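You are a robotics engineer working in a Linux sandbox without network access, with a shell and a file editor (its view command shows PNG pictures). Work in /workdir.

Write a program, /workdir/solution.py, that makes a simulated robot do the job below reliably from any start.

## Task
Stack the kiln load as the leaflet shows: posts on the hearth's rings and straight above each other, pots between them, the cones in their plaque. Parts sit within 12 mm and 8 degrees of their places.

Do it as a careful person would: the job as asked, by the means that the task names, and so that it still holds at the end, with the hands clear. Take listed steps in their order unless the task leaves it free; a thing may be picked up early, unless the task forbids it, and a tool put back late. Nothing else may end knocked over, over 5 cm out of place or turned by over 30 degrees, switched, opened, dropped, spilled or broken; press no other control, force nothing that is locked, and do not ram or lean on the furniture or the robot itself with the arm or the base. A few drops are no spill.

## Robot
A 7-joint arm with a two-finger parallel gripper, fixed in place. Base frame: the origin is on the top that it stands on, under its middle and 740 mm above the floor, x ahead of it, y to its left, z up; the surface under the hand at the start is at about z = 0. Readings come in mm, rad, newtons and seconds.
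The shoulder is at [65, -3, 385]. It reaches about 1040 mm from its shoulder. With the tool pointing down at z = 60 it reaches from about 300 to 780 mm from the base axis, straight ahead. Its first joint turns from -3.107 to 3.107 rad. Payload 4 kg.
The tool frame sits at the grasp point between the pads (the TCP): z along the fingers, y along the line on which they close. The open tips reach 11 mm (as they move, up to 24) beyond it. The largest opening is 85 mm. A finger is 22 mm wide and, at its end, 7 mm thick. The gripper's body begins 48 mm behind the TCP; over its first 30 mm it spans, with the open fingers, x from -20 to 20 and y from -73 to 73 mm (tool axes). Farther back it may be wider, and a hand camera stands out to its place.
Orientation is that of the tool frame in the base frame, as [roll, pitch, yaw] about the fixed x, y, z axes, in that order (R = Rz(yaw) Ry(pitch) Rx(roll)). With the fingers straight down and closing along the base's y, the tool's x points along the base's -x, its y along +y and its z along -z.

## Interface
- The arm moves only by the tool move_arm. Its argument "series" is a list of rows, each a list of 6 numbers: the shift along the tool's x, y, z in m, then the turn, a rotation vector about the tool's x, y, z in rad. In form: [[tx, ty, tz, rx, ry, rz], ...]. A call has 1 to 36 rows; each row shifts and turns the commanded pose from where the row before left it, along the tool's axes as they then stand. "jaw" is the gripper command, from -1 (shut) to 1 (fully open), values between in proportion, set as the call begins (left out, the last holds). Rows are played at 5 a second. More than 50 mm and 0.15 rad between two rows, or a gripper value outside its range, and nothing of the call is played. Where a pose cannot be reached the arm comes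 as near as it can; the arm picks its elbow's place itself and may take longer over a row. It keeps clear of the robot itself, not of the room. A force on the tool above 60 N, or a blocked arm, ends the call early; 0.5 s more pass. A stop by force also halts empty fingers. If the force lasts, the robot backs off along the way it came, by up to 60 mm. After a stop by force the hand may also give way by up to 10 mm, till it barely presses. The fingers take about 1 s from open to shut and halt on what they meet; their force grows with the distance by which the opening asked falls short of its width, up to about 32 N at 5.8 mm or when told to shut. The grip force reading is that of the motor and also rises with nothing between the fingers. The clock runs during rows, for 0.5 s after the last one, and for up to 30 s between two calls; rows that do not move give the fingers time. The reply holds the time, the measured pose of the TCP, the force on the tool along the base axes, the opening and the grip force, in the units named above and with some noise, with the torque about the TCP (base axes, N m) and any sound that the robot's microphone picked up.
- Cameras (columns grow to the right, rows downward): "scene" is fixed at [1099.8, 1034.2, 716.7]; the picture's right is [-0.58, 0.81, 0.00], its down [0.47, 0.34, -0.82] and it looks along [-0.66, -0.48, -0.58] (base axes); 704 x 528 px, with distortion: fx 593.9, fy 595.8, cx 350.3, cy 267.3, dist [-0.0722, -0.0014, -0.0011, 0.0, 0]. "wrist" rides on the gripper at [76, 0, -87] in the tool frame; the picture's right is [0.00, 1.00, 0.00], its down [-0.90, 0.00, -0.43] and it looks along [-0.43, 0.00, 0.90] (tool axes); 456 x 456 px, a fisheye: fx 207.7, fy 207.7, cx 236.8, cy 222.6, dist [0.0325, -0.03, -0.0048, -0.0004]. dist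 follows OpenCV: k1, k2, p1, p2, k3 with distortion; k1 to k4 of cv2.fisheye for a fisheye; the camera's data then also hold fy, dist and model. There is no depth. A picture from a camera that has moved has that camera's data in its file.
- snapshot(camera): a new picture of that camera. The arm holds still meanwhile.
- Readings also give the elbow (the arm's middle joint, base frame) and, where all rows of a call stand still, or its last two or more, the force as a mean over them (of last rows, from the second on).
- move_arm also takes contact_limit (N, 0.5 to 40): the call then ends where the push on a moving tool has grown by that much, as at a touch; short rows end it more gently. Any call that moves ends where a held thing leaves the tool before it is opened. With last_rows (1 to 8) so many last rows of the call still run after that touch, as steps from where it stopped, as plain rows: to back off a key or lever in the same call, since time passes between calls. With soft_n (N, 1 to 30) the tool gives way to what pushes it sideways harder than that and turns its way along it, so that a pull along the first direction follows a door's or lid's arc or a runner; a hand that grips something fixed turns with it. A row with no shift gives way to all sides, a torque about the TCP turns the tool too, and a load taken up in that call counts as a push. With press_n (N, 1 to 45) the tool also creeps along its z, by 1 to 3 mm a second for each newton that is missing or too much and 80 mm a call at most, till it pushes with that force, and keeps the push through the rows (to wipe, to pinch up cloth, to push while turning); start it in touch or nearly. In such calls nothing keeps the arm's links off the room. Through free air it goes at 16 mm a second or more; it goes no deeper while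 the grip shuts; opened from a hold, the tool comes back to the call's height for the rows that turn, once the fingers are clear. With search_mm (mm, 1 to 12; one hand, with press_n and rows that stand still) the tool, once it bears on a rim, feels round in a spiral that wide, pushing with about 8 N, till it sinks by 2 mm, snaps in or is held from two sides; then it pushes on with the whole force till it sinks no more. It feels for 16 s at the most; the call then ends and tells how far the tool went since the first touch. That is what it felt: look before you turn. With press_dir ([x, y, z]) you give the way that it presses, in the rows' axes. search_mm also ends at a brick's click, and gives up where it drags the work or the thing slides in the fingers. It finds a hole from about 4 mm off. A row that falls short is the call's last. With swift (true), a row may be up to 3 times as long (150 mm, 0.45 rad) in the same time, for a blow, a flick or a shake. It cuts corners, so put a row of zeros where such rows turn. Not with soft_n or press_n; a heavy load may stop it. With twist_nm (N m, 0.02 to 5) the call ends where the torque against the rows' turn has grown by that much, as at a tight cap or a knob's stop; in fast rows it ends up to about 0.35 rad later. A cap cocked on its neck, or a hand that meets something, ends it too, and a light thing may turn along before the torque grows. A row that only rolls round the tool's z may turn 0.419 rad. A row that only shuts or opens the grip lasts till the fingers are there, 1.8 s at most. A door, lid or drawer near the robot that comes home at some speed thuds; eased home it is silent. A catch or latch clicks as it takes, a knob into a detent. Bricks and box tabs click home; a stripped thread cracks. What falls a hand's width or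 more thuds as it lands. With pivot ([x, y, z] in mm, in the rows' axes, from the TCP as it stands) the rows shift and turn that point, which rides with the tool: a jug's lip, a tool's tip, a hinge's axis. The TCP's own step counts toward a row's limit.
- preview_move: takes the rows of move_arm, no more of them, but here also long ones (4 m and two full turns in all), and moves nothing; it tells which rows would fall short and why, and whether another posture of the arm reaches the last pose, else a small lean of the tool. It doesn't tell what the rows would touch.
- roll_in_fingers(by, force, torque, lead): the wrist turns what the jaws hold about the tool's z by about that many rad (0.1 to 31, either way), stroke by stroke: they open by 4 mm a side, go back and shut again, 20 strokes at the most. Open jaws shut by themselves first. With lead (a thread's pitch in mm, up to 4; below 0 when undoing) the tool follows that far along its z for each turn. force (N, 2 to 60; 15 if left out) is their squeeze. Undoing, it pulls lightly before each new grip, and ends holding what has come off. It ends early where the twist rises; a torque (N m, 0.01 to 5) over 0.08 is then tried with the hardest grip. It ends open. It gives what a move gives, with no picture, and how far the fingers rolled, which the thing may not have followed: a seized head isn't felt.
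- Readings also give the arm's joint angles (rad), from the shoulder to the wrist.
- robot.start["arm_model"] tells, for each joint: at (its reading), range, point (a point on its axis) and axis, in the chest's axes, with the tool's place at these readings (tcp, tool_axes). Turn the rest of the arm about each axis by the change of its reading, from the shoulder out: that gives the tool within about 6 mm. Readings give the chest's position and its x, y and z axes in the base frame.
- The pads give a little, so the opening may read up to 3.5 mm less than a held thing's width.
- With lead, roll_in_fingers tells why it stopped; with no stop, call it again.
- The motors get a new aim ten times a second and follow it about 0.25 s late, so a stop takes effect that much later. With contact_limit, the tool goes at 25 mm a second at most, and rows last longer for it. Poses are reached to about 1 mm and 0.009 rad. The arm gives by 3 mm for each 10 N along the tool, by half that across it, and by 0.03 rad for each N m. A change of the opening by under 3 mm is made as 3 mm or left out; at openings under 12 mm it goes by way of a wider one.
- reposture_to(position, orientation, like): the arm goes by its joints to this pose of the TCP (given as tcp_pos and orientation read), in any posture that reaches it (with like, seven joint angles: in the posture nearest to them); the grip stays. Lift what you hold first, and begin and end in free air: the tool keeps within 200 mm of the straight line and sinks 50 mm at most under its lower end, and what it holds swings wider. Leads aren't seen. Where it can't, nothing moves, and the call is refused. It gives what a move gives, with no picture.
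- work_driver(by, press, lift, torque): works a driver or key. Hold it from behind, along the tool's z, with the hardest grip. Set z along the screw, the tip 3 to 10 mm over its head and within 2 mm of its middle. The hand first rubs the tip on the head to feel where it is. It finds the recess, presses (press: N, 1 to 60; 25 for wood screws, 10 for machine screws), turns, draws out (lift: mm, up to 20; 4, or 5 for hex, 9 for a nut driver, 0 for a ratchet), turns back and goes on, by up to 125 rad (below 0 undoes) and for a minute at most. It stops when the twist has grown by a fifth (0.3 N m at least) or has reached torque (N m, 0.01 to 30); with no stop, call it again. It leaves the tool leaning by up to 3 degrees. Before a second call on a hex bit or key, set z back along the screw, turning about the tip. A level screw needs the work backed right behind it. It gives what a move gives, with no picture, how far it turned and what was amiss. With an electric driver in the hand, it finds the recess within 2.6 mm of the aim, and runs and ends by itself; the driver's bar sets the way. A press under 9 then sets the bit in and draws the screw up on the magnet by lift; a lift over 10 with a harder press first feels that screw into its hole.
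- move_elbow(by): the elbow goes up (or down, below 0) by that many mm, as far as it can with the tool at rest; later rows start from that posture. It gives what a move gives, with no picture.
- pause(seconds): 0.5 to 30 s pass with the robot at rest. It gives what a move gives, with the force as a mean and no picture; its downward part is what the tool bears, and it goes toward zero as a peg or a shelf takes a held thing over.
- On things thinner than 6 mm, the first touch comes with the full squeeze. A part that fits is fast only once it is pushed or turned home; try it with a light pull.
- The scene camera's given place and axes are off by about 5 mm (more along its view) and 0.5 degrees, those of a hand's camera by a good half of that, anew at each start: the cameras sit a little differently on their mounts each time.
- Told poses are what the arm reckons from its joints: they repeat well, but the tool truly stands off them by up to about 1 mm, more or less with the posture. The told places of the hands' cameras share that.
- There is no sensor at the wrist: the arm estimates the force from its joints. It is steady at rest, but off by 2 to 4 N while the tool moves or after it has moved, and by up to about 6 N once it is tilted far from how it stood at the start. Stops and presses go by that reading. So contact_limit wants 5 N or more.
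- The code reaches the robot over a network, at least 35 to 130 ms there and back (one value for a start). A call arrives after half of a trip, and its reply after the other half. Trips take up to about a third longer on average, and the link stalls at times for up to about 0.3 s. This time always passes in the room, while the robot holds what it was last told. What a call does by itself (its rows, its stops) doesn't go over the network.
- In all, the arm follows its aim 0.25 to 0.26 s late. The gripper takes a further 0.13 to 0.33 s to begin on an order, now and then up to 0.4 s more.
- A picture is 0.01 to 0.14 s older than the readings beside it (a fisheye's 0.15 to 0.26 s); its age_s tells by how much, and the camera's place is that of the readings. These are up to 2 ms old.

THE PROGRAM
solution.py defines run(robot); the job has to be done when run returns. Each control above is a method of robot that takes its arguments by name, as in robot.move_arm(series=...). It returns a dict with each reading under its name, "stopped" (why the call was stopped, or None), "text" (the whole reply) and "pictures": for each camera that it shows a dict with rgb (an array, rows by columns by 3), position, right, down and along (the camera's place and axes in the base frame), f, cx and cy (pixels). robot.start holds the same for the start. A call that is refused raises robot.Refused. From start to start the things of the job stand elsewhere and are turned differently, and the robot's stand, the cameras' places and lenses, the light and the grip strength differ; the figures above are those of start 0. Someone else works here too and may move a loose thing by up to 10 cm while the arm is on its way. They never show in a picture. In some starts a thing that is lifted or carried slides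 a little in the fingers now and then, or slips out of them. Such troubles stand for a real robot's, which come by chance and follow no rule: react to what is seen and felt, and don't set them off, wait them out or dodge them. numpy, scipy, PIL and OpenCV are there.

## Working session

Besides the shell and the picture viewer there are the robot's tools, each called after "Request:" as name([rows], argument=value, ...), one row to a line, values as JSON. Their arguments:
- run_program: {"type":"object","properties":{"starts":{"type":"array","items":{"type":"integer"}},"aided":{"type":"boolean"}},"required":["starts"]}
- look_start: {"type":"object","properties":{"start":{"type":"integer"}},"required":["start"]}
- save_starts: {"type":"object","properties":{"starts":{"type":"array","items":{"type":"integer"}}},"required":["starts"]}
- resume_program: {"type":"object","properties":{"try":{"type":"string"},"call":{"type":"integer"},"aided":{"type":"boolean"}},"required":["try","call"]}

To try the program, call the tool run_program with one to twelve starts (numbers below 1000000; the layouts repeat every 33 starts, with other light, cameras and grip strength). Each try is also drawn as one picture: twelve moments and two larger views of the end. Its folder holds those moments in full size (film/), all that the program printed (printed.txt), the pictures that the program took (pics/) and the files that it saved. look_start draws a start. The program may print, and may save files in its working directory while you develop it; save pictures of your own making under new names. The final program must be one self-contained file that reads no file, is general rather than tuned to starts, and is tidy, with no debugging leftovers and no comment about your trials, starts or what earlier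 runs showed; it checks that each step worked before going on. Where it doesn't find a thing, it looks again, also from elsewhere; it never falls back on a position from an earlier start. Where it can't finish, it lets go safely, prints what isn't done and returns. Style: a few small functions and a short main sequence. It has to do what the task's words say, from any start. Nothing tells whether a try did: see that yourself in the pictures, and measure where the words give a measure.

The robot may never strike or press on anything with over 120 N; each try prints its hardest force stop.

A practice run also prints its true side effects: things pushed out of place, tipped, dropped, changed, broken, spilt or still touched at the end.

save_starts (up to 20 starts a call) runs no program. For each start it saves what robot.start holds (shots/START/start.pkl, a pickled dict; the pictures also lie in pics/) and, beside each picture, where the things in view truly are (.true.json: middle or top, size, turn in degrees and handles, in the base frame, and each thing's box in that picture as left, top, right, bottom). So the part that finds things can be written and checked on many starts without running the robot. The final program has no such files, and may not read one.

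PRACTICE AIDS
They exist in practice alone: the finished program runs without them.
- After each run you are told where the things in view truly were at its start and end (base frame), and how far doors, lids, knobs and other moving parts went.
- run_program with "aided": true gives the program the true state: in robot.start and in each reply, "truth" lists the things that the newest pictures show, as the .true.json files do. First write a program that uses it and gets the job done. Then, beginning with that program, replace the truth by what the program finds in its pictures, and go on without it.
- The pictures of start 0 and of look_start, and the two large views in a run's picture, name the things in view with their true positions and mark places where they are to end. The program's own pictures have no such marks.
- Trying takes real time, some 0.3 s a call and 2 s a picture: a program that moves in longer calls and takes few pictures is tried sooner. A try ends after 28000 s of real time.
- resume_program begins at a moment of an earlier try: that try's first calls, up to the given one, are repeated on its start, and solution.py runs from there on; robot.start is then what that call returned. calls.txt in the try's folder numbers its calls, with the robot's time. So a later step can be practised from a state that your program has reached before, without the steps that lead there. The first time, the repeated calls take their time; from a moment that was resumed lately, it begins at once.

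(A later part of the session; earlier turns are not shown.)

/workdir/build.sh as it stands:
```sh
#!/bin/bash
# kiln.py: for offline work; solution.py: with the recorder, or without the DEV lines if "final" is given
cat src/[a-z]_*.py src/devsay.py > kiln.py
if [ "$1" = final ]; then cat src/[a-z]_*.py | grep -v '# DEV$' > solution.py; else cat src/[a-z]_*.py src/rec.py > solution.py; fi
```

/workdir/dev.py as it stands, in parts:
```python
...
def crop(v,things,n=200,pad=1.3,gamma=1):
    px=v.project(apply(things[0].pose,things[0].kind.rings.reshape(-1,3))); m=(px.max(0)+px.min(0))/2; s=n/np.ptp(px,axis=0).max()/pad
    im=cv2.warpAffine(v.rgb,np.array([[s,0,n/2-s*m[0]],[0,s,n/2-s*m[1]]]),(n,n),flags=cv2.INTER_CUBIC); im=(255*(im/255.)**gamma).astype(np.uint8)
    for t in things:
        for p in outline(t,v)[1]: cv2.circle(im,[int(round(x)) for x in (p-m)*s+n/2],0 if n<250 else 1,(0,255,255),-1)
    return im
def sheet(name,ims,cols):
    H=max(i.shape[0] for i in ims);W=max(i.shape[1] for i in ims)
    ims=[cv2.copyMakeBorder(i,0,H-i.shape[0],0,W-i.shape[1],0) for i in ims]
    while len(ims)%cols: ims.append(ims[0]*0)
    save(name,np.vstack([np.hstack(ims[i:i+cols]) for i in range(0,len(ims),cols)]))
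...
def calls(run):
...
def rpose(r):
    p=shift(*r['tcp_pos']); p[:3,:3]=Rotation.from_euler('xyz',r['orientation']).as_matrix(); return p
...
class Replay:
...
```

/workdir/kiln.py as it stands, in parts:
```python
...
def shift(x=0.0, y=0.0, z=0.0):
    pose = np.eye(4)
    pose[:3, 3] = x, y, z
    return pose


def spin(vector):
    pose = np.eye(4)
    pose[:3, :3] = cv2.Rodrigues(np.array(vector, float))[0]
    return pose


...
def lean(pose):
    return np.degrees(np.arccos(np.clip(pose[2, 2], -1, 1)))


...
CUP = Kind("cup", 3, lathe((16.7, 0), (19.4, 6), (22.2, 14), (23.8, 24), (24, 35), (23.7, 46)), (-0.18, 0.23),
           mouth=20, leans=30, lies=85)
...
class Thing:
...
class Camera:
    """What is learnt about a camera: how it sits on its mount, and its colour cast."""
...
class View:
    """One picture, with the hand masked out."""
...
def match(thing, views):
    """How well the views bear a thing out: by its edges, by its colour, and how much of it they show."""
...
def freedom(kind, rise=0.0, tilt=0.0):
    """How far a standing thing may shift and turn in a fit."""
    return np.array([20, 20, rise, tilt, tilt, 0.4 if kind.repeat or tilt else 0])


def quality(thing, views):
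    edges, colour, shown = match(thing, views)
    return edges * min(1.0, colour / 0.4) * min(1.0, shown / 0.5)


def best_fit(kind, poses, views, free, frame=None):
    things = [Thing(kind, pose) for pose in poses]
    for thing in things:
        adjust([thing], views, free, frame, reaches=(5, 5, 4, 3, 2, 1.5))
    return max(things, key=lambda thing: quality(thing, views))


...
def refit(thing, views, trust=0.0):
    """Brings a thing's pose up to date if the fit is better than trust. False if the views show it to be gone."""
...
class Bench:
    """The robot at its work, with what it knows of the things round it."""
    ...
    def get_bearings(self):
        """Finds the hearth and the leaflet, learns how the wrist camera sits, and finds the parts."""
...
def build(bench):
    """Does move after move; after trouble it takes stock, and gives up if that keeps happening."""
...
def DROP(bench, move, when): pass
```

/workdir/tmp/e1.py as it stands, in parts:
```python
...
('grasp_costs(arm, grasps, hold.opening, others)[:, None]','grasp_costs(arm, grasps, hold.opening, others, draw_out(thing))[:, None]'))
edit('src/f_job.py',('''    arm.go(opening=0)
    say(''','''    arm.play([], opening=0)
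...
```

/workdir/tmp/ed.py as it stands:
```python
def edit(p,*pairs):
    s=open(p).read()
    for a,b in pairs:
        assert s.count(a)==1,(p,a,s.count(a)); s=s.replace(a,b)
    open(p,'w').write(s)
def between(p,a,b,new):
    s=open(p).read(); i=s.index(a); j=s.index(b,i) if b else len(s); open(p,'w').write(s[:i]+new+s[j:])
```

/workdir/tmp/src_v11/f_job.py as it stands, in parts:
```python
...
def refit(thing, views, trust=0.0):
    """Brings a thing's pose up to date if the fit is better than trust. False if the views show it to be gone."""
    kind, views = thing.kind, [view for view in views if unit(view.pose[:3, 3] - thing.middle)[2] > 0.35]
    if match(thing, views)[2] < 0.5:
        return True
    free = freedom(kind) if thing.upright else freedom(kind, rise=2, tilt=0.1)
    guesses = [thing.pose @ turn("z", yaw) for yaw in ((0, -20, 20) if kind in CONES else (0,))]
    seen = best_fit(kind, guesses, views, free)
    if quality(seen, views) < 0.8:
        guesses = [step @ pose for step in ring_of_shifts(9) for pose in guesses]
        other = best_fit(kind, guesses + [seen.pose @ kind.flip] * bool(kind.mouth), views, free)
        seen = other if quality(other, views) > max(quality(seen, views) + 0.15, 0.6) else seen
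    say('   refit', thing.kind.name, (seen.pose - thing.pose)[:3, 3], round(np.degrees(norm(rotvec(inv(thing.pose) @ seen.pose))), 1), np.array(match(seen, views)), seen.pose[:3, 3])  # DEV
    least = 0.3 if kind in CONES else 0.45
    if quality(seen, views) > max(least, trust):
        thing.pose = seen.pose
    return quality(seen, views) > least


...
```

```bash
cd /workdir && python - <<'EOF'
from ed import edit
edit('src/f_job.py',
('''    if quality(seen, views) < 0.8:
''','''    edges = match(seen, views)[0]
    if edges < 0.8:
'''),
('''max(quality(seen, views) + 0.15, 0.6)''','''max(edges + 0.15, 0.6)'''))
EOF
./build.sh
cat > tmp/refits.py <<'EOF'
import glob,re,numpy as np,collections
np.set_printoptions(precision=2,suppress=True,linewidth=200)
D=collections.defaultdict(list); bad=[]
for f in sorted(glob.glob('runs/02[4-7]*/log.txt')+glob.glob('runs/03[0-9]*/log.txt')):
    L=[l for l in open(f) if 'GAP' not in l]
    for i,l in enumerate(L):
        m=re.match(r'\s+refit ([a-z ]+) \[(.*?)\] (\S+) \[(.*?)\] \[(.*?)\]',l)
        if not m: continue
        e,c,s=map(float,m[4].split()); q=e*min(1,c/.4)*min(1,s/.5); z=float(m[5].split()[2])
        tr=i+1<len(L) and L[i+1].startswith('TROUBLE')
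        where='placed' if any('touch' in x for x in L[max(i-2,0):i]) else 'aim' if 'picture' in L[i-1] and 'picture' not in L[i-2] else 'stock'
        (bad.append((f.split('/')[1],m[1],where,e,c,round(q,2),L[i+1][8:45].strip())) if tr else D[m[1],where].append((e,c,q)))
for k in sorted(D):
    a=np.array(D[k]); print(k,len(a),'edges',np.percentile(a[:,0],[0,2,50]),'colour',np.percentile(a[:,1],[0,2,50]),'q',np.percentile(a[:,2],[0,2,50]))
print([b for b in bad if b[3]>.42 or b[2]!='aim'])
EOF
python tmp/refits.py
```

```text
('cup', 'aim') 411 edges [0.91 0.94 0.97] colour [0.8  0.85 0.96] q [0.91 0.94 0.97]
('cup', 'placed') 200 edges [0.8  0.92 0.96] colour [0.82 0.83 0.96] q [0.8  0.92 0.96]
('cup', 'stock') 27 edges [0.92 0.92 0.95] colour [0.84 0.84 0.89] q [0.92 0.92 0.95]
('dish', 'aim') 370 edges [0.61 0.86 0.95] colour [0.68 0.86 0.97] q [0.61 0.86 0.95]
('dish', 'placed') 194 edges [0.91 0.93 0.96] colour [0.85 0.87 0.97] q [0.91 0.93 0.96]
('dish', 'stock') 48 edges [0.91 0.91 0.95] colour [0.81 0.87 0.96] q [0.91 0.91 0.95]
('orange cone', 'aim') 140 edges [0.72 0.74 0.81] colour [0.68 0.87 0.96] q [0.72 0.74 0.81]
('orange cone', 'placed') 70 edges [0.49 0.51 0.7 ] colour [0.4  0.4  0.96] q [0.49 0.51 0.7 ]
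('orange cone', 'stock') 65 edges [0.44 0.47 0.54] colour [0.52 0.54 0.75] q [0.44 0.47 0.54]
('plaque', 'aim') 129 edges [0.87 0.88 0.93] colour [0.5  0.54 0.74] q [0.87 0.88 0.93]
('plaque', 'placed') 64 edges [0.77 0.82 0.89] colour [0.42 0.44 0.58] q [0.77 0.82 0.89]
('purple cone', 'aim') 142 edges [0.71 0.74 0.8 ] colour [0.61 0.64 0.86] q [0.71 0.74 0.8 ]
('purple cone', 'placed') 70 edges [0.62 0.64 0.72] colour [0.69 0.76 0.89] q [0.62 0.64 0.72]
('purple cone', 'stock') 65 edges [0.66 0.67 0.72] colour [0.73 0.75 0.86] q [0.66 0.67 0.72]
('shelf', 'aim') 139 edges [0.62 0.63 0.85] colour [0.42 0.48 0.91] q [0.62 0.63 0.85]
('shelf', 'placed') 143 edges [0.78 0.83 0.91] colour [0.4  0.41 0.92] q [0.78 0.83 0.91]
('shelf', 'stock') 91 edges [0.51 0.53 0.62] colour [0.41 0.42 0.48] q [0.51 0.53 0.62]
('short post', 'aim') 397 edges [0.6  0.71 0.86] colour [0.68 0.73 0.87] q [0.6  0.71 0.86]
('short post', 'placed') 196 edges [0.6  0.67 0.89] colour [0.58 0.74 0.87] q [0.6  0.67 0.89]
('short post', 'stock') 52 edges [0.55 0.55 0.86] colour [0.71 0.71 0.82] q [0.55 0.55 0.86]
('tall post', 'aim') 476 edges [0.67 0.69 0.9 ] colour [0.47 0.6  0.95] q [0.67 0.69 0.9 ]
('tall post', 'placed') 238 edges [0.63 0.72 0.78] colour [0.47 0.58 0.93] q [0.63 0.72 0.78]
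('tall post', 'stock') 48 edges [0.62 0.63 0.7 ] colour [0.65 0.66 0.9 ] q [0.62 0.63 0.7 ]
('vase', 'aim') 264 edges [0.87 0.9  0.96] colour [0.37 0.41 0.77] q [0.81 0.9  0.96]
('vase', 'placed') 131 edges [0.81 0.92 0.96] colour [0.29 0.32 0.7 ] q [0.69 0.77 0.96]
('vase', 'stock') 138 edges [0.6  0.72 0.8 ] colour [0.41 0.46 0.71] q [0.6  0.72 0.8 ]
('yellow cone', 'aim') 140 edges [0.69 0.74 0.8 ] colour [0.77 0.78 0.89] q [0.69 0.74 0.8 ]
('yellow cone', 'placed') 70 edges [0.47 0.51 0.69] colour [0.4  0.4  0.95] q [0.47 0.51 0.69]
('yellow cone', 'stock') 72 edges [0.46 0.47 0.59] colour [0.4 0.4 0.7] q [0.46 0.47 0.59]
[('025_start2012', 'shelf', 'aim', 0.84, 0.82, 0.84, 'the arm fell short 171'), ('025_start2016', 'cup', 'stock', 0.25, 0.84, 0.25, 'the cup is not where it was 145'), ('025_start2016', 'cup', 'stock', 0.24, 0.81, 0.24, 'the cup is not where it was 170'), ('027_start2029', 'dish', 'stock', 0.29, 0.79, 0.29, 'a dish has moved 209')]
```

```bash
cd /workdir && cat > tmp/slips2.py <<'EOF'
import glob,re,collections
tot=collections.Counter(); 
for f in sorted(glob.glob('runs/019*/log.txt')+glob.glob('runs/02[12457]*/log.txt')+glob.glob('runs/03[023]*/log.txt')):
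    L=[l for l in open(f) if 'GAP' not in l and 'picture' not in l and 'guess' not in l]; cur=None; n=0
    for i,l in enumerate(L):
        m=re.match(r'\s+from ([a-z ]+) \[(.*?)\] to \[(.*?)\] tilt (\d+) (\d+) width (\S+)',l)
        if m:
            z=float(m[2].split()[2]); cur=(m[1],'flat' if z in (12,52,0) else 'lean',m[4],m[5],m[6])
        if l.startswith('   grip'): tot[cur[:2]]+=1; n+=1; g=l.strip()[:16]
        if l.startswith('TROUBLE') and ('left the tool' in l or 'not held' in l): print(f.split('/')[1],'grip no',n,cur,g,'|',L[i-1].strip()[:22],'|',l[8:30])
print(tot)
EOF
python tmp/slips2.py
```

```text
021_start129 grip no 15 ('vase', 'flat', '45', '45', '25') grip 25.2 20.2 [ | grip 25.2 20.2 [0.1, - | stopped in row 5: the 
022_start114 grip no 17 ('plaque', 'flat', '0', '0', '34') grip 33.9 30.0 [ | lifted 33.9 [-1.93, 1. | stopped in row 4: the 
025_start2012 grip no 7 ('shelf', 'flat', '62', '86', '8') grip 20.5 25.0 [ | grip 20.5 25.0 [-1.8,  | stopped in row 6: the 
025_start2016 grip no 6 ('cup', 'flat', '0', '0', '48') grip 46.8 19.8 [ | lifted 46.8 [0.2, 1.1, | stopped in row 4: the 
025_start2020 grip no 16 ('vase', 'flat', '30', '30', '25') grip 25.2 31.9 [ | lifted 25.2 [-1.78, -3 | stopped in row 4: the 
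030_start3009 grip no 16 ('vase', 'flat', '60', '60', '25') grip 25.6 24.8 [ | grip 25.6 24.8 [-1.3,  | stopped in row 5: the 
032_start2035 grip no 12 ('dish', 'lean', '23', '45', '49') grip 49.6 20.4 [ | lifted 49.6 [-1.4, -0. | stopped in row 4: the 
032_start2046 grip no 20 ('purple cone', 'flat', '0', '0', '17.5') grip 17.7 25.1 [ | lifted 12.8 [0.78, -2. | the purple cone is not
033_start2056 grip no 16 ('vase', 'flat', '30', '30', '25') grip 25.9 33.2 [ | lifted 25.9 [1.96, 1.7 | stopped in row 4: the 
Counter({('tall post', 'flat'): 283, ('cup', 'flat'): 283, ('short post', 'flat'): 277, ('dish', 'flat'): 243, ('vase', 'flat'): 188, ('shelf', 'flat'): 185, ('plaque', 'flat'): 92, ('yellow cone', 'flat'): 91, ('purple cone', 'flat'): 91, ('orange cone', 'flat'): 90, ('tall post', 'lean'): 39, ('dish', 'lean'): 35, ('shelf', 'lean'): 17, ('vase', 'lean'): 4})
```

```bash
cd /workdir; cat > tmp/slips3.py <<'EOF'
import glob,re,collections,pickle,numpy as np
tot=collections.Counter()
for f in sorted(glob.glob('runs/019*/log.txt')+glob.glob('runs/02[12457]*/log.txt')+glob.glob('runs/03[023]*/log.txt')):
    L=[l for l in open(f) if 'GAP' not in l and 'picture' not in l and 'guess' not in l]; cur=None; n=0; ev=[]
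    for i,l in enumerate(L):
        m=re.match(r'\s+from ([a-z ]+) \[(.*?)\] to \[(.*?)\] tilt (\d+) (\d+) width (\S+)',l)
        if m: cur=(m[1],m[4],m[6]); first=True
        if l.startswith('   grip'):
            n+=1
            if cur[0]=='vase': tot[cur]+=1
        m=re.match(r'\s+touch \[(.*?)\]',l)
        if m and first:
            first=False; z=float(m[1].split()[2])
            if z>2.5 and 'cone' not in cur[0]: ev.append((n,cur[0],cur[1],'slid',z))
        if l.startswith('TROUBLE') and ('left the tool' in l or 'not held' in l): ev.append((n,cur[0],cur[1],'OUT'))
    if ev: print(f.split('/')[1],ev)
print(sorted(tot.items()))
EOF
python tmp/slips3.py
```

```text
019_start121 [(2, 'tall post', '0', 'slid', 3.12), (8, 'short post', '0', 'slid', 6.22), (10, 'short post', '15', 'slid', 5.15), (17, 'plaque', '0', 'slid', 3.21)]
021_start129 [(1, 'tall post', '0', 'slid', 14.52), (8, 'short post', '0', 'slid', 3.12), (15, 'vase', '45', 'OUT')]
022_start114 [(3, 'tall post', '0', 'slid', 3.42), (17, 'plaque', '0', 'OUT')]
022_start131 [(16, 'vase', '45', 'slid', 2.62)]
024_start2004 [(2, 'tall post', '0', 'slid', 3.22)]
024_start2007 [(5, 'cup', '0', 'slid', 12.74), (9, 'short post', '0', 'slid', 5.92), (16, 'vase', '15', 'slid', 3.09)]
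024_start2008 [(2, 'tall post', '0', 'slid', 3.12)]
024_start2011 [(18, 'plaque', '0', 'slid', 3.01)]
025_start2004 [(5, 'cup', '15', 'slid', 6.48)]
025_start2012 [(1, 'tall post', '0', 'slid', 3.92), (7, 'shelf', '62', 'OUT')]
025_start2013 [(1, 'tall post', '0', 'slid', 11.12)]
025_start2016 [(6, 'cup', '0', 'OUT')]
025_start2020 [(6, 'cup', '15', 'slid', 9.18), (16, 'vase', '30', 'OUT')]
025_start2021 [(2, 'tall post', '0', 'slid', 22.62)]
027_start2023 [(5, 'cup', '15', 'slid', 6.88)]
027_start2024 [(15, 'vase', '30', 'slid', 4.85), (16, 'vase', '45', 'slid', 8.22)]
027_start2030 [(6, 'cup', '15', 'slid', 9.08), (11, 'short post', '15', 'slid', 4.25)]
027_start2032 [(3, 'tall post', '15', 'slid', 25.08)]
030_start1014 [(15, 'vase', '45', 'slid', 3.52)]
030_start2011 [(9, 'short post', '0', 'slid', 3.22)]
030_start2012 [(12, 'dish', '16', 'slid', 2.95), (17, 'vase', '45', 'slid', 3.92)]
030_start3009 [(16, 'vase', '60', 'OUT')]
030_start3013 [(18, 'plaque', '0', 'slid', 3.01)]
032_start2035 [(1, 'tall post', '0', 'slid', 18.22), (12, 'dish', '23', 'OUT')]
032_start2037 [(15, 'vase', '45', 'slid', 2.92)]
032_start2038 [(16, 'vase', '60', 'slid', 3.38)]
032_start2046 [(6, 'cup', '15', 'slid', 24.58), (11, 'dish', '0', 'slid', 13.12), (20, 'purple cone', '0', 'OUT')]
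033_start2050 [(1, 'tall post', '0', 'slid', 3.32)]
033_start2056 [(16, 'vase', '30', 'OUT')]
033_start2057 [(8, 'short post', '0', 'slid', 2.72)]
[(('vase', '0', '25'), 7), (('vase', '15', '25'), 38), (('vase', '30', '25'), 67), (('vase', '40', '25'), 1), (('vase', '41', '25'), 1), (('vase', '45', '25'), 57), (('vase', '60', '25'), 21)]
```

```bash
cd /workdir; cat > tmp/replay_cmp.py <<'EOF'
import sys,warnings,io,contextlib; warnings.filterwarnings('ignore')
from dev import *
import kiln
for run in sys.argv[1:]:
    old=[l.rstrip('\n') for l in open(f'runs/{run}/log.txt') if l.startswith(('   refit','STEP','   from'))]; new=[]
    class Stop(Exception): pass
    def say(*a):
        l=' '.join(map(str,a))
        if l.startswith(('   refit','STEP','   from')):
            new.append(l)
            if l!=old[len(new)-1]: print(run,'DIFF at',len(new),'\n ',old[len(new)-1],'\n ',l); raise Stop
    kiln.say=say; kiln.DROP=lambda *a:0
    b=Bench(Replay(run))
    try: b.get_bearings(); build(b); print(run,'same',len(new),len(old),flush=True)
    except Stop: pass
EOF
export OMP_NUM_THREADS=1 PYTHONPATH=.
(timeout 560 python tmp/replay_cmp.py 033_start2054 033_start2047 033_start2048 033_start2049 033_start2050 033_start2041 & timeout 560 python tmp/replay_cmp.py 033_start2056 033_start2051 033_start2052 033_start2053 033_start2055 033_start2057; wait)
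```

```text
Traceback (most recent call last):
  File "/workdir/tmp/replay_cmp.py", line 2, in <module>
    from dev import *
  File "/workdir/dev.py", line 1, in <module>
    from kiln import *
  File "/workdir/kiln.py", line 7, in <module>
    import cv2
ModuleNotFoundError: No module named 'cv2'
Traceback (most recent call last):
  File "/workdir/tmp/replay_cmp.py", line 2, in <module>
    from dev import *
  File "/workdir/dev.py", line 1, in <module>
    from kiln import *
  File "/workdir/kiln.py", line 7, in <module>
    import cv2
ModuleNotFoundError: No module named 'cv2'
```

```bash
cd /workdir && export OMP_NUM_THREADS=1
(timeout 560 python tmp/replay_cmp.py 033_start2054 033_start2047 033_start2048 033_start2049 033_start2050 033_start2041 & timeout 560 python tmp/replay_cmp.py 033_start2056 033_start2051 033_start2052 033_start2053 033_start2055 033_start2057; wait)
```

```text
Looking again: stopped in row 4: the held thing left the tool; the commanded pose is now the measured one.
033_start2056 same 114 114
033_start2051 same 104 104
033_start2054 DIFF at 78 
     refit vase [ 2.07 -0.24 62.  ] 180.0 [0.81 0.53 0.93] [407.13 372.57 226.  ] 
     refit vase [0.96 0.69 0.  ] 0.0 [0.95 0.27 1.  ] [406.01 373.49 164.  ]
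Looking again: the cup is not where it was.
033_start2047 same 112 112
Looking again: the dish is not where it was.
033_start2052 same 117 117
033_start2048 same 104 104
033_start2053 same 104 104
033_start2049 same 105 105
Looking again: the short post is not where it was.
033_start2055 same 110 110
Looking again: the cup is not where it was.
033_start2050 same 112 112
Looking again: the short post is not where it was.
033_start2057 same 111 111
033_start2041 same 104 104
```

```bash
cd /workdir && cat > tmp/v026.py <<'EOF'
import warnings,re; warnings.filterwarnings('ignore')
from dev import *
import kiln
run='026_start2016'; L=open(f'runs/{run}/log.txt').read().split('\n')
n=[float(x) for x in re.findall(r'-?\d+\.?\d*(?:e-?\d+)?',next(l for l in L if l.startswith('hearth')))]
k=next(i for i,l in enumerate(L) if '180.0' in l and 'refit' in l); i=int(L[k-1].split()[1])
cs=calls(run); cam=Camera(); cam.offset=shift(*n[4:7])@spin(np.array(n[7:10])/1000); cam.cast=np.array(n[10:12])
r=next(cs[j][2] for j in range(i,0,-1) if 'tcp_pos' in cs[j][2]); p=cs[i][2]['pictures']['wrist']; v=View(p,cam,rpose(r),r['gripper_width']); v.rgb=p['rgb']
T=Thing(CUP,shift(730.34,266.28,0)); print(match(best_fit(CUP,[T.pose],[v],freedom(CUP)),[v])); print(refit(T,[v]),lean(T.pose))
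ims=[crop(v,[T],330,2)]
for s in ('2050','2051'):
    f=sorted(glob.glob(f'runs/033_start{s}/pics/*wrist.png'),key=lambda p:int(os.path.basename(p).split('_')[0]))[-2]
    ims.append(cv2.resize(cv2.imread(f)[:,:,::-1],(456,456)))
sheet('a',ims,3)
EOF
python tmp/v026.py; grep "refit .* cone" runs/033_start205[01]/log.txt | awk '$0 ~ /17[0-9]\. *\]$/' | cut -c1-140
cp -r src tmp/src_v12; ./build.sh final; python - <<'EOF'
import ast,re
s=open('/workdir/solution.py').read(); t=ast.parse(s)
print(len(s.split('\n')),'lines; longest',max(map(len,s.split('\n'))))
print([l for l in s.split('\n') if re.search(r'DEV|say\(|DROP|Recorder|open\(|pickle|truth|sleep|import ',l)])
print([l.strip() for l in s.split('\n') if '#' in l])
names={n.name for n in ast.walk(t) if isinstance(n,(ast.FunctionDef,ast.ClassDef))}|{x.id for n in t.body if isinstance(n,ast.Assign) for x in ast.walk(n.targets[0]) if isinstance(x,ast.Name)}
print('unused',[n for n in names if len(re.findall(r'\b'+n+r'\b',s))<2])
print('longest functions',sorted(((n.end_lineno-n.lineno+1,n.name) for n in ast.walk(t) if isinstance(n,ast.FunctionDef)),reverse=True)[:5])
EOF
python -m pyflakes solution.py 2>&1 | head; tail -32 solution.py
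```

```text
(np.float64(0.09775319129467455), np.float64(0.9128664181322563), np.float64(1.0))
True 180.0
runs/033_start2050/log.txt:   refit yellow cone [-0.13  0.75  0.  ] 4.1 [0.64 0.97 1.  ] [485.49 343.95 174.  ]
runs/033_start2050/log.txt:   refit orange cone [-0.26  1.37  0.  ] 4.6 [0.71 0.99 1.  ] [449.66 344.88 174.  ]
runs/033_start2050/log.txt:   refit purple cone [-0.55  0.95  0.  ] 2.5 [0.73 0.96 1.  ] [413.68 344.77 174.  ]
runs/033_start2050/log.txt:   refit yellow cone [-1.3  -1.21  0.  ] 6.4 [0.59 0.72 1.78] [484.32 341.99 174.  ]
runs/033_start2050/log.txt:   refit orange cone [-2.03 -1.72  0.  ] 4.5 [0.55 0.75 2.  ] [447.63 343.16 174.  ]
runs/033_start2050/log.txt:   refit purple cone [-0.52 -1.18  0.  ] 6.0 [0.73 0.96 2.  ] [413.16 343.6  174.  ]
runs/033_start2051/log.txt:   refit yellow cone [0.58 0.32 0.  ] 4.7 [0.74 0.99 1.  ] [485.26 445.61 174.  ]
runs/033_start2051/log.txt:   refit orange cone [0.66 1.64 0.  ] 5.8 [0.72 0.99 1.  ] [449.64 446.97 174.  ]
runs/033_start2051/log.txt:   refit purple cone [-0.2   2.09  0.  ] 7.0 [0.72 0.97 1.  ] [413.09 447.47 174.  ]
runs/033_start2051/log.txt:   refit yellow cone [-0.29  0.49  0.  ] 9.6 [0.6  0.76 1.79] [484.97 446.1  174.  ]
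runs/033_start2051/log.txt:   refit orange cone [-2.38 -1.44  0.  ] 3.4 [0.52 0.77 2.  ] [447.26 445.53 174.  ]
runs/033_start2051/log.txt:   refit purple cone [-1.2  -1.14  0.  ] 11.1 [0.71 0.97 2.  ] [411.89 446.33 174.  ]
1214 lines; longest 120
['from contextlib import suppress', 'from copy import copy', 'from dataclasses import dataclass', 'from itertools import product', 'import cv2', 'import numpy as np', 'from numpy.linalg import inv, norm', 'from scipy.spatial.transform import Rotation']
['# ---------------------------------------------------------------- poses', '# ---------------------------------------------------------------- the parts', 'BOARD = 12.0            # top of the board that the parts stand on', 'tint: tuple             # log(red / green), log(blue / green)', 'repeat: float = 0.0     # the turn after which it looks the same; 0 if it is round', "mouth: float = 0.0      # a pot's inner radius", 'marks: tuple = ()       # circles on its top', 'leans: float = 0.0      # its tilt when it rests on an edge', 'lies: float = 0.0       # its tilt when it has fallen over', '# ---------------------------------------------------------------- the hand', '# ---------------------------------------------------------------- seeing', '# ---------------------------------------------------------------- the arm', 'self.limits[0, 1] = 1.83        # beyond this the upper arm meets the pole on its stand', '# ---------------------------------------------------------------- planning', 'CARRY_LEVEL = BOARD + VASE.height       # nothing that stands loose on the board is higher', 'ABOVE = 30.0                            # a part is felt down from this high, as it may have slid in the fingers', "# Grips: the part's width, the height on it, and how far the finger tips go beyond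 that.", '# ---------------------------------------------------------------- keeping track', "OVERHEAD = (0, -20, 90, 0)      # the hand's x, y, heading and tilt, from the hearth", 'CLEAR_FIT = 0.7                 # a fit that is good enough to show that a part has shifted', '# ---------------------------------------------------------------- choosing what to do', '# ---------------------------------------------------------------- the job']
unused ['run']
longest functions [(25, 'find_parts'), (25, 'adjust'), (23, 'likely_places'), (21, 'outline'), (20, 'pick_up')]
python3.13: No module named pyflakes
def build(bench):
    """Does move after move; after trouble it takes stock, and gives up if that keeps happening."""
    troubles = 0
    for _ in range(2 * len(bench.load)):
        move = None
        try:
            move = choose_move(bench, skip=5 * max(troubles - 1, 0))
            if pick_up(bench, move):
                set_down(bench, move)
                troubles = 0
            if not bench.undone():
                bench.take_stock(bench.survey(LOOKOUTS[0][1::-1]))
        except Trouble as trouble:
            troubles += 1
            print(f"Looking again: {trouble}.")
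            if move:
                let_go(bench, move)
            bench.account_for_all()
        if troubles > 4 or not bench.undone():
            return


def run(robot):
    bench = Bench(robot)
    try:
        bench.get_bearings()
        build(bench)
    except Trouble as trouble:
        print(f"Not begun: {trouble}.")
    else:
        missing = ", ".join(place.kind.name for place in bench.undone())
        print(f"Not in place: {missing}." if missing else "The kiln load is stacked.")
```

View /workdir/tmp/a.png

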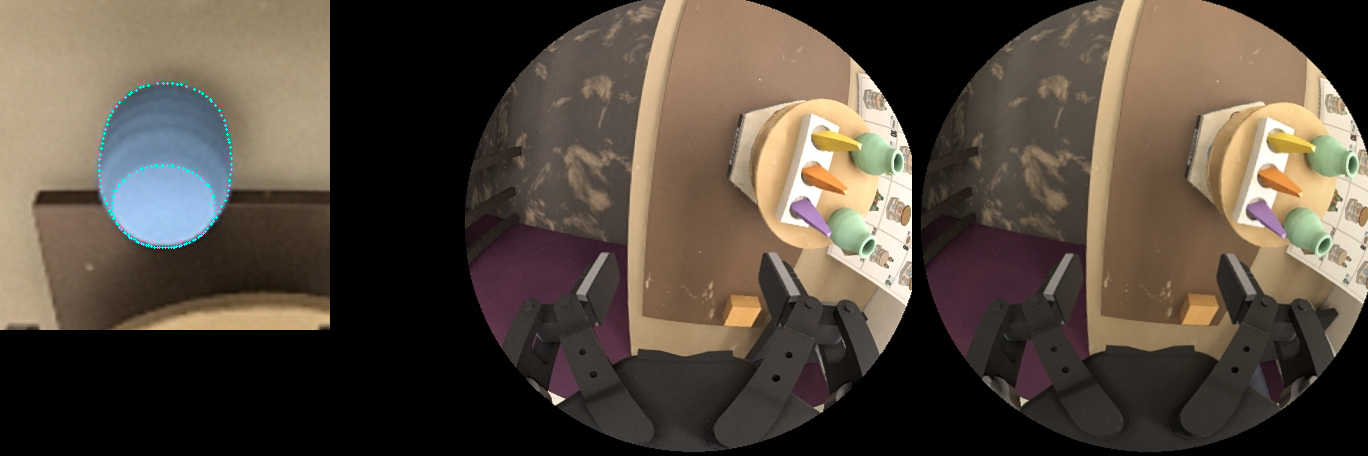

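```bash
cd /workdir; md5sum solution.py
```

```text
779bc1911dad65f3eb5708085a95092d  solution.py
```

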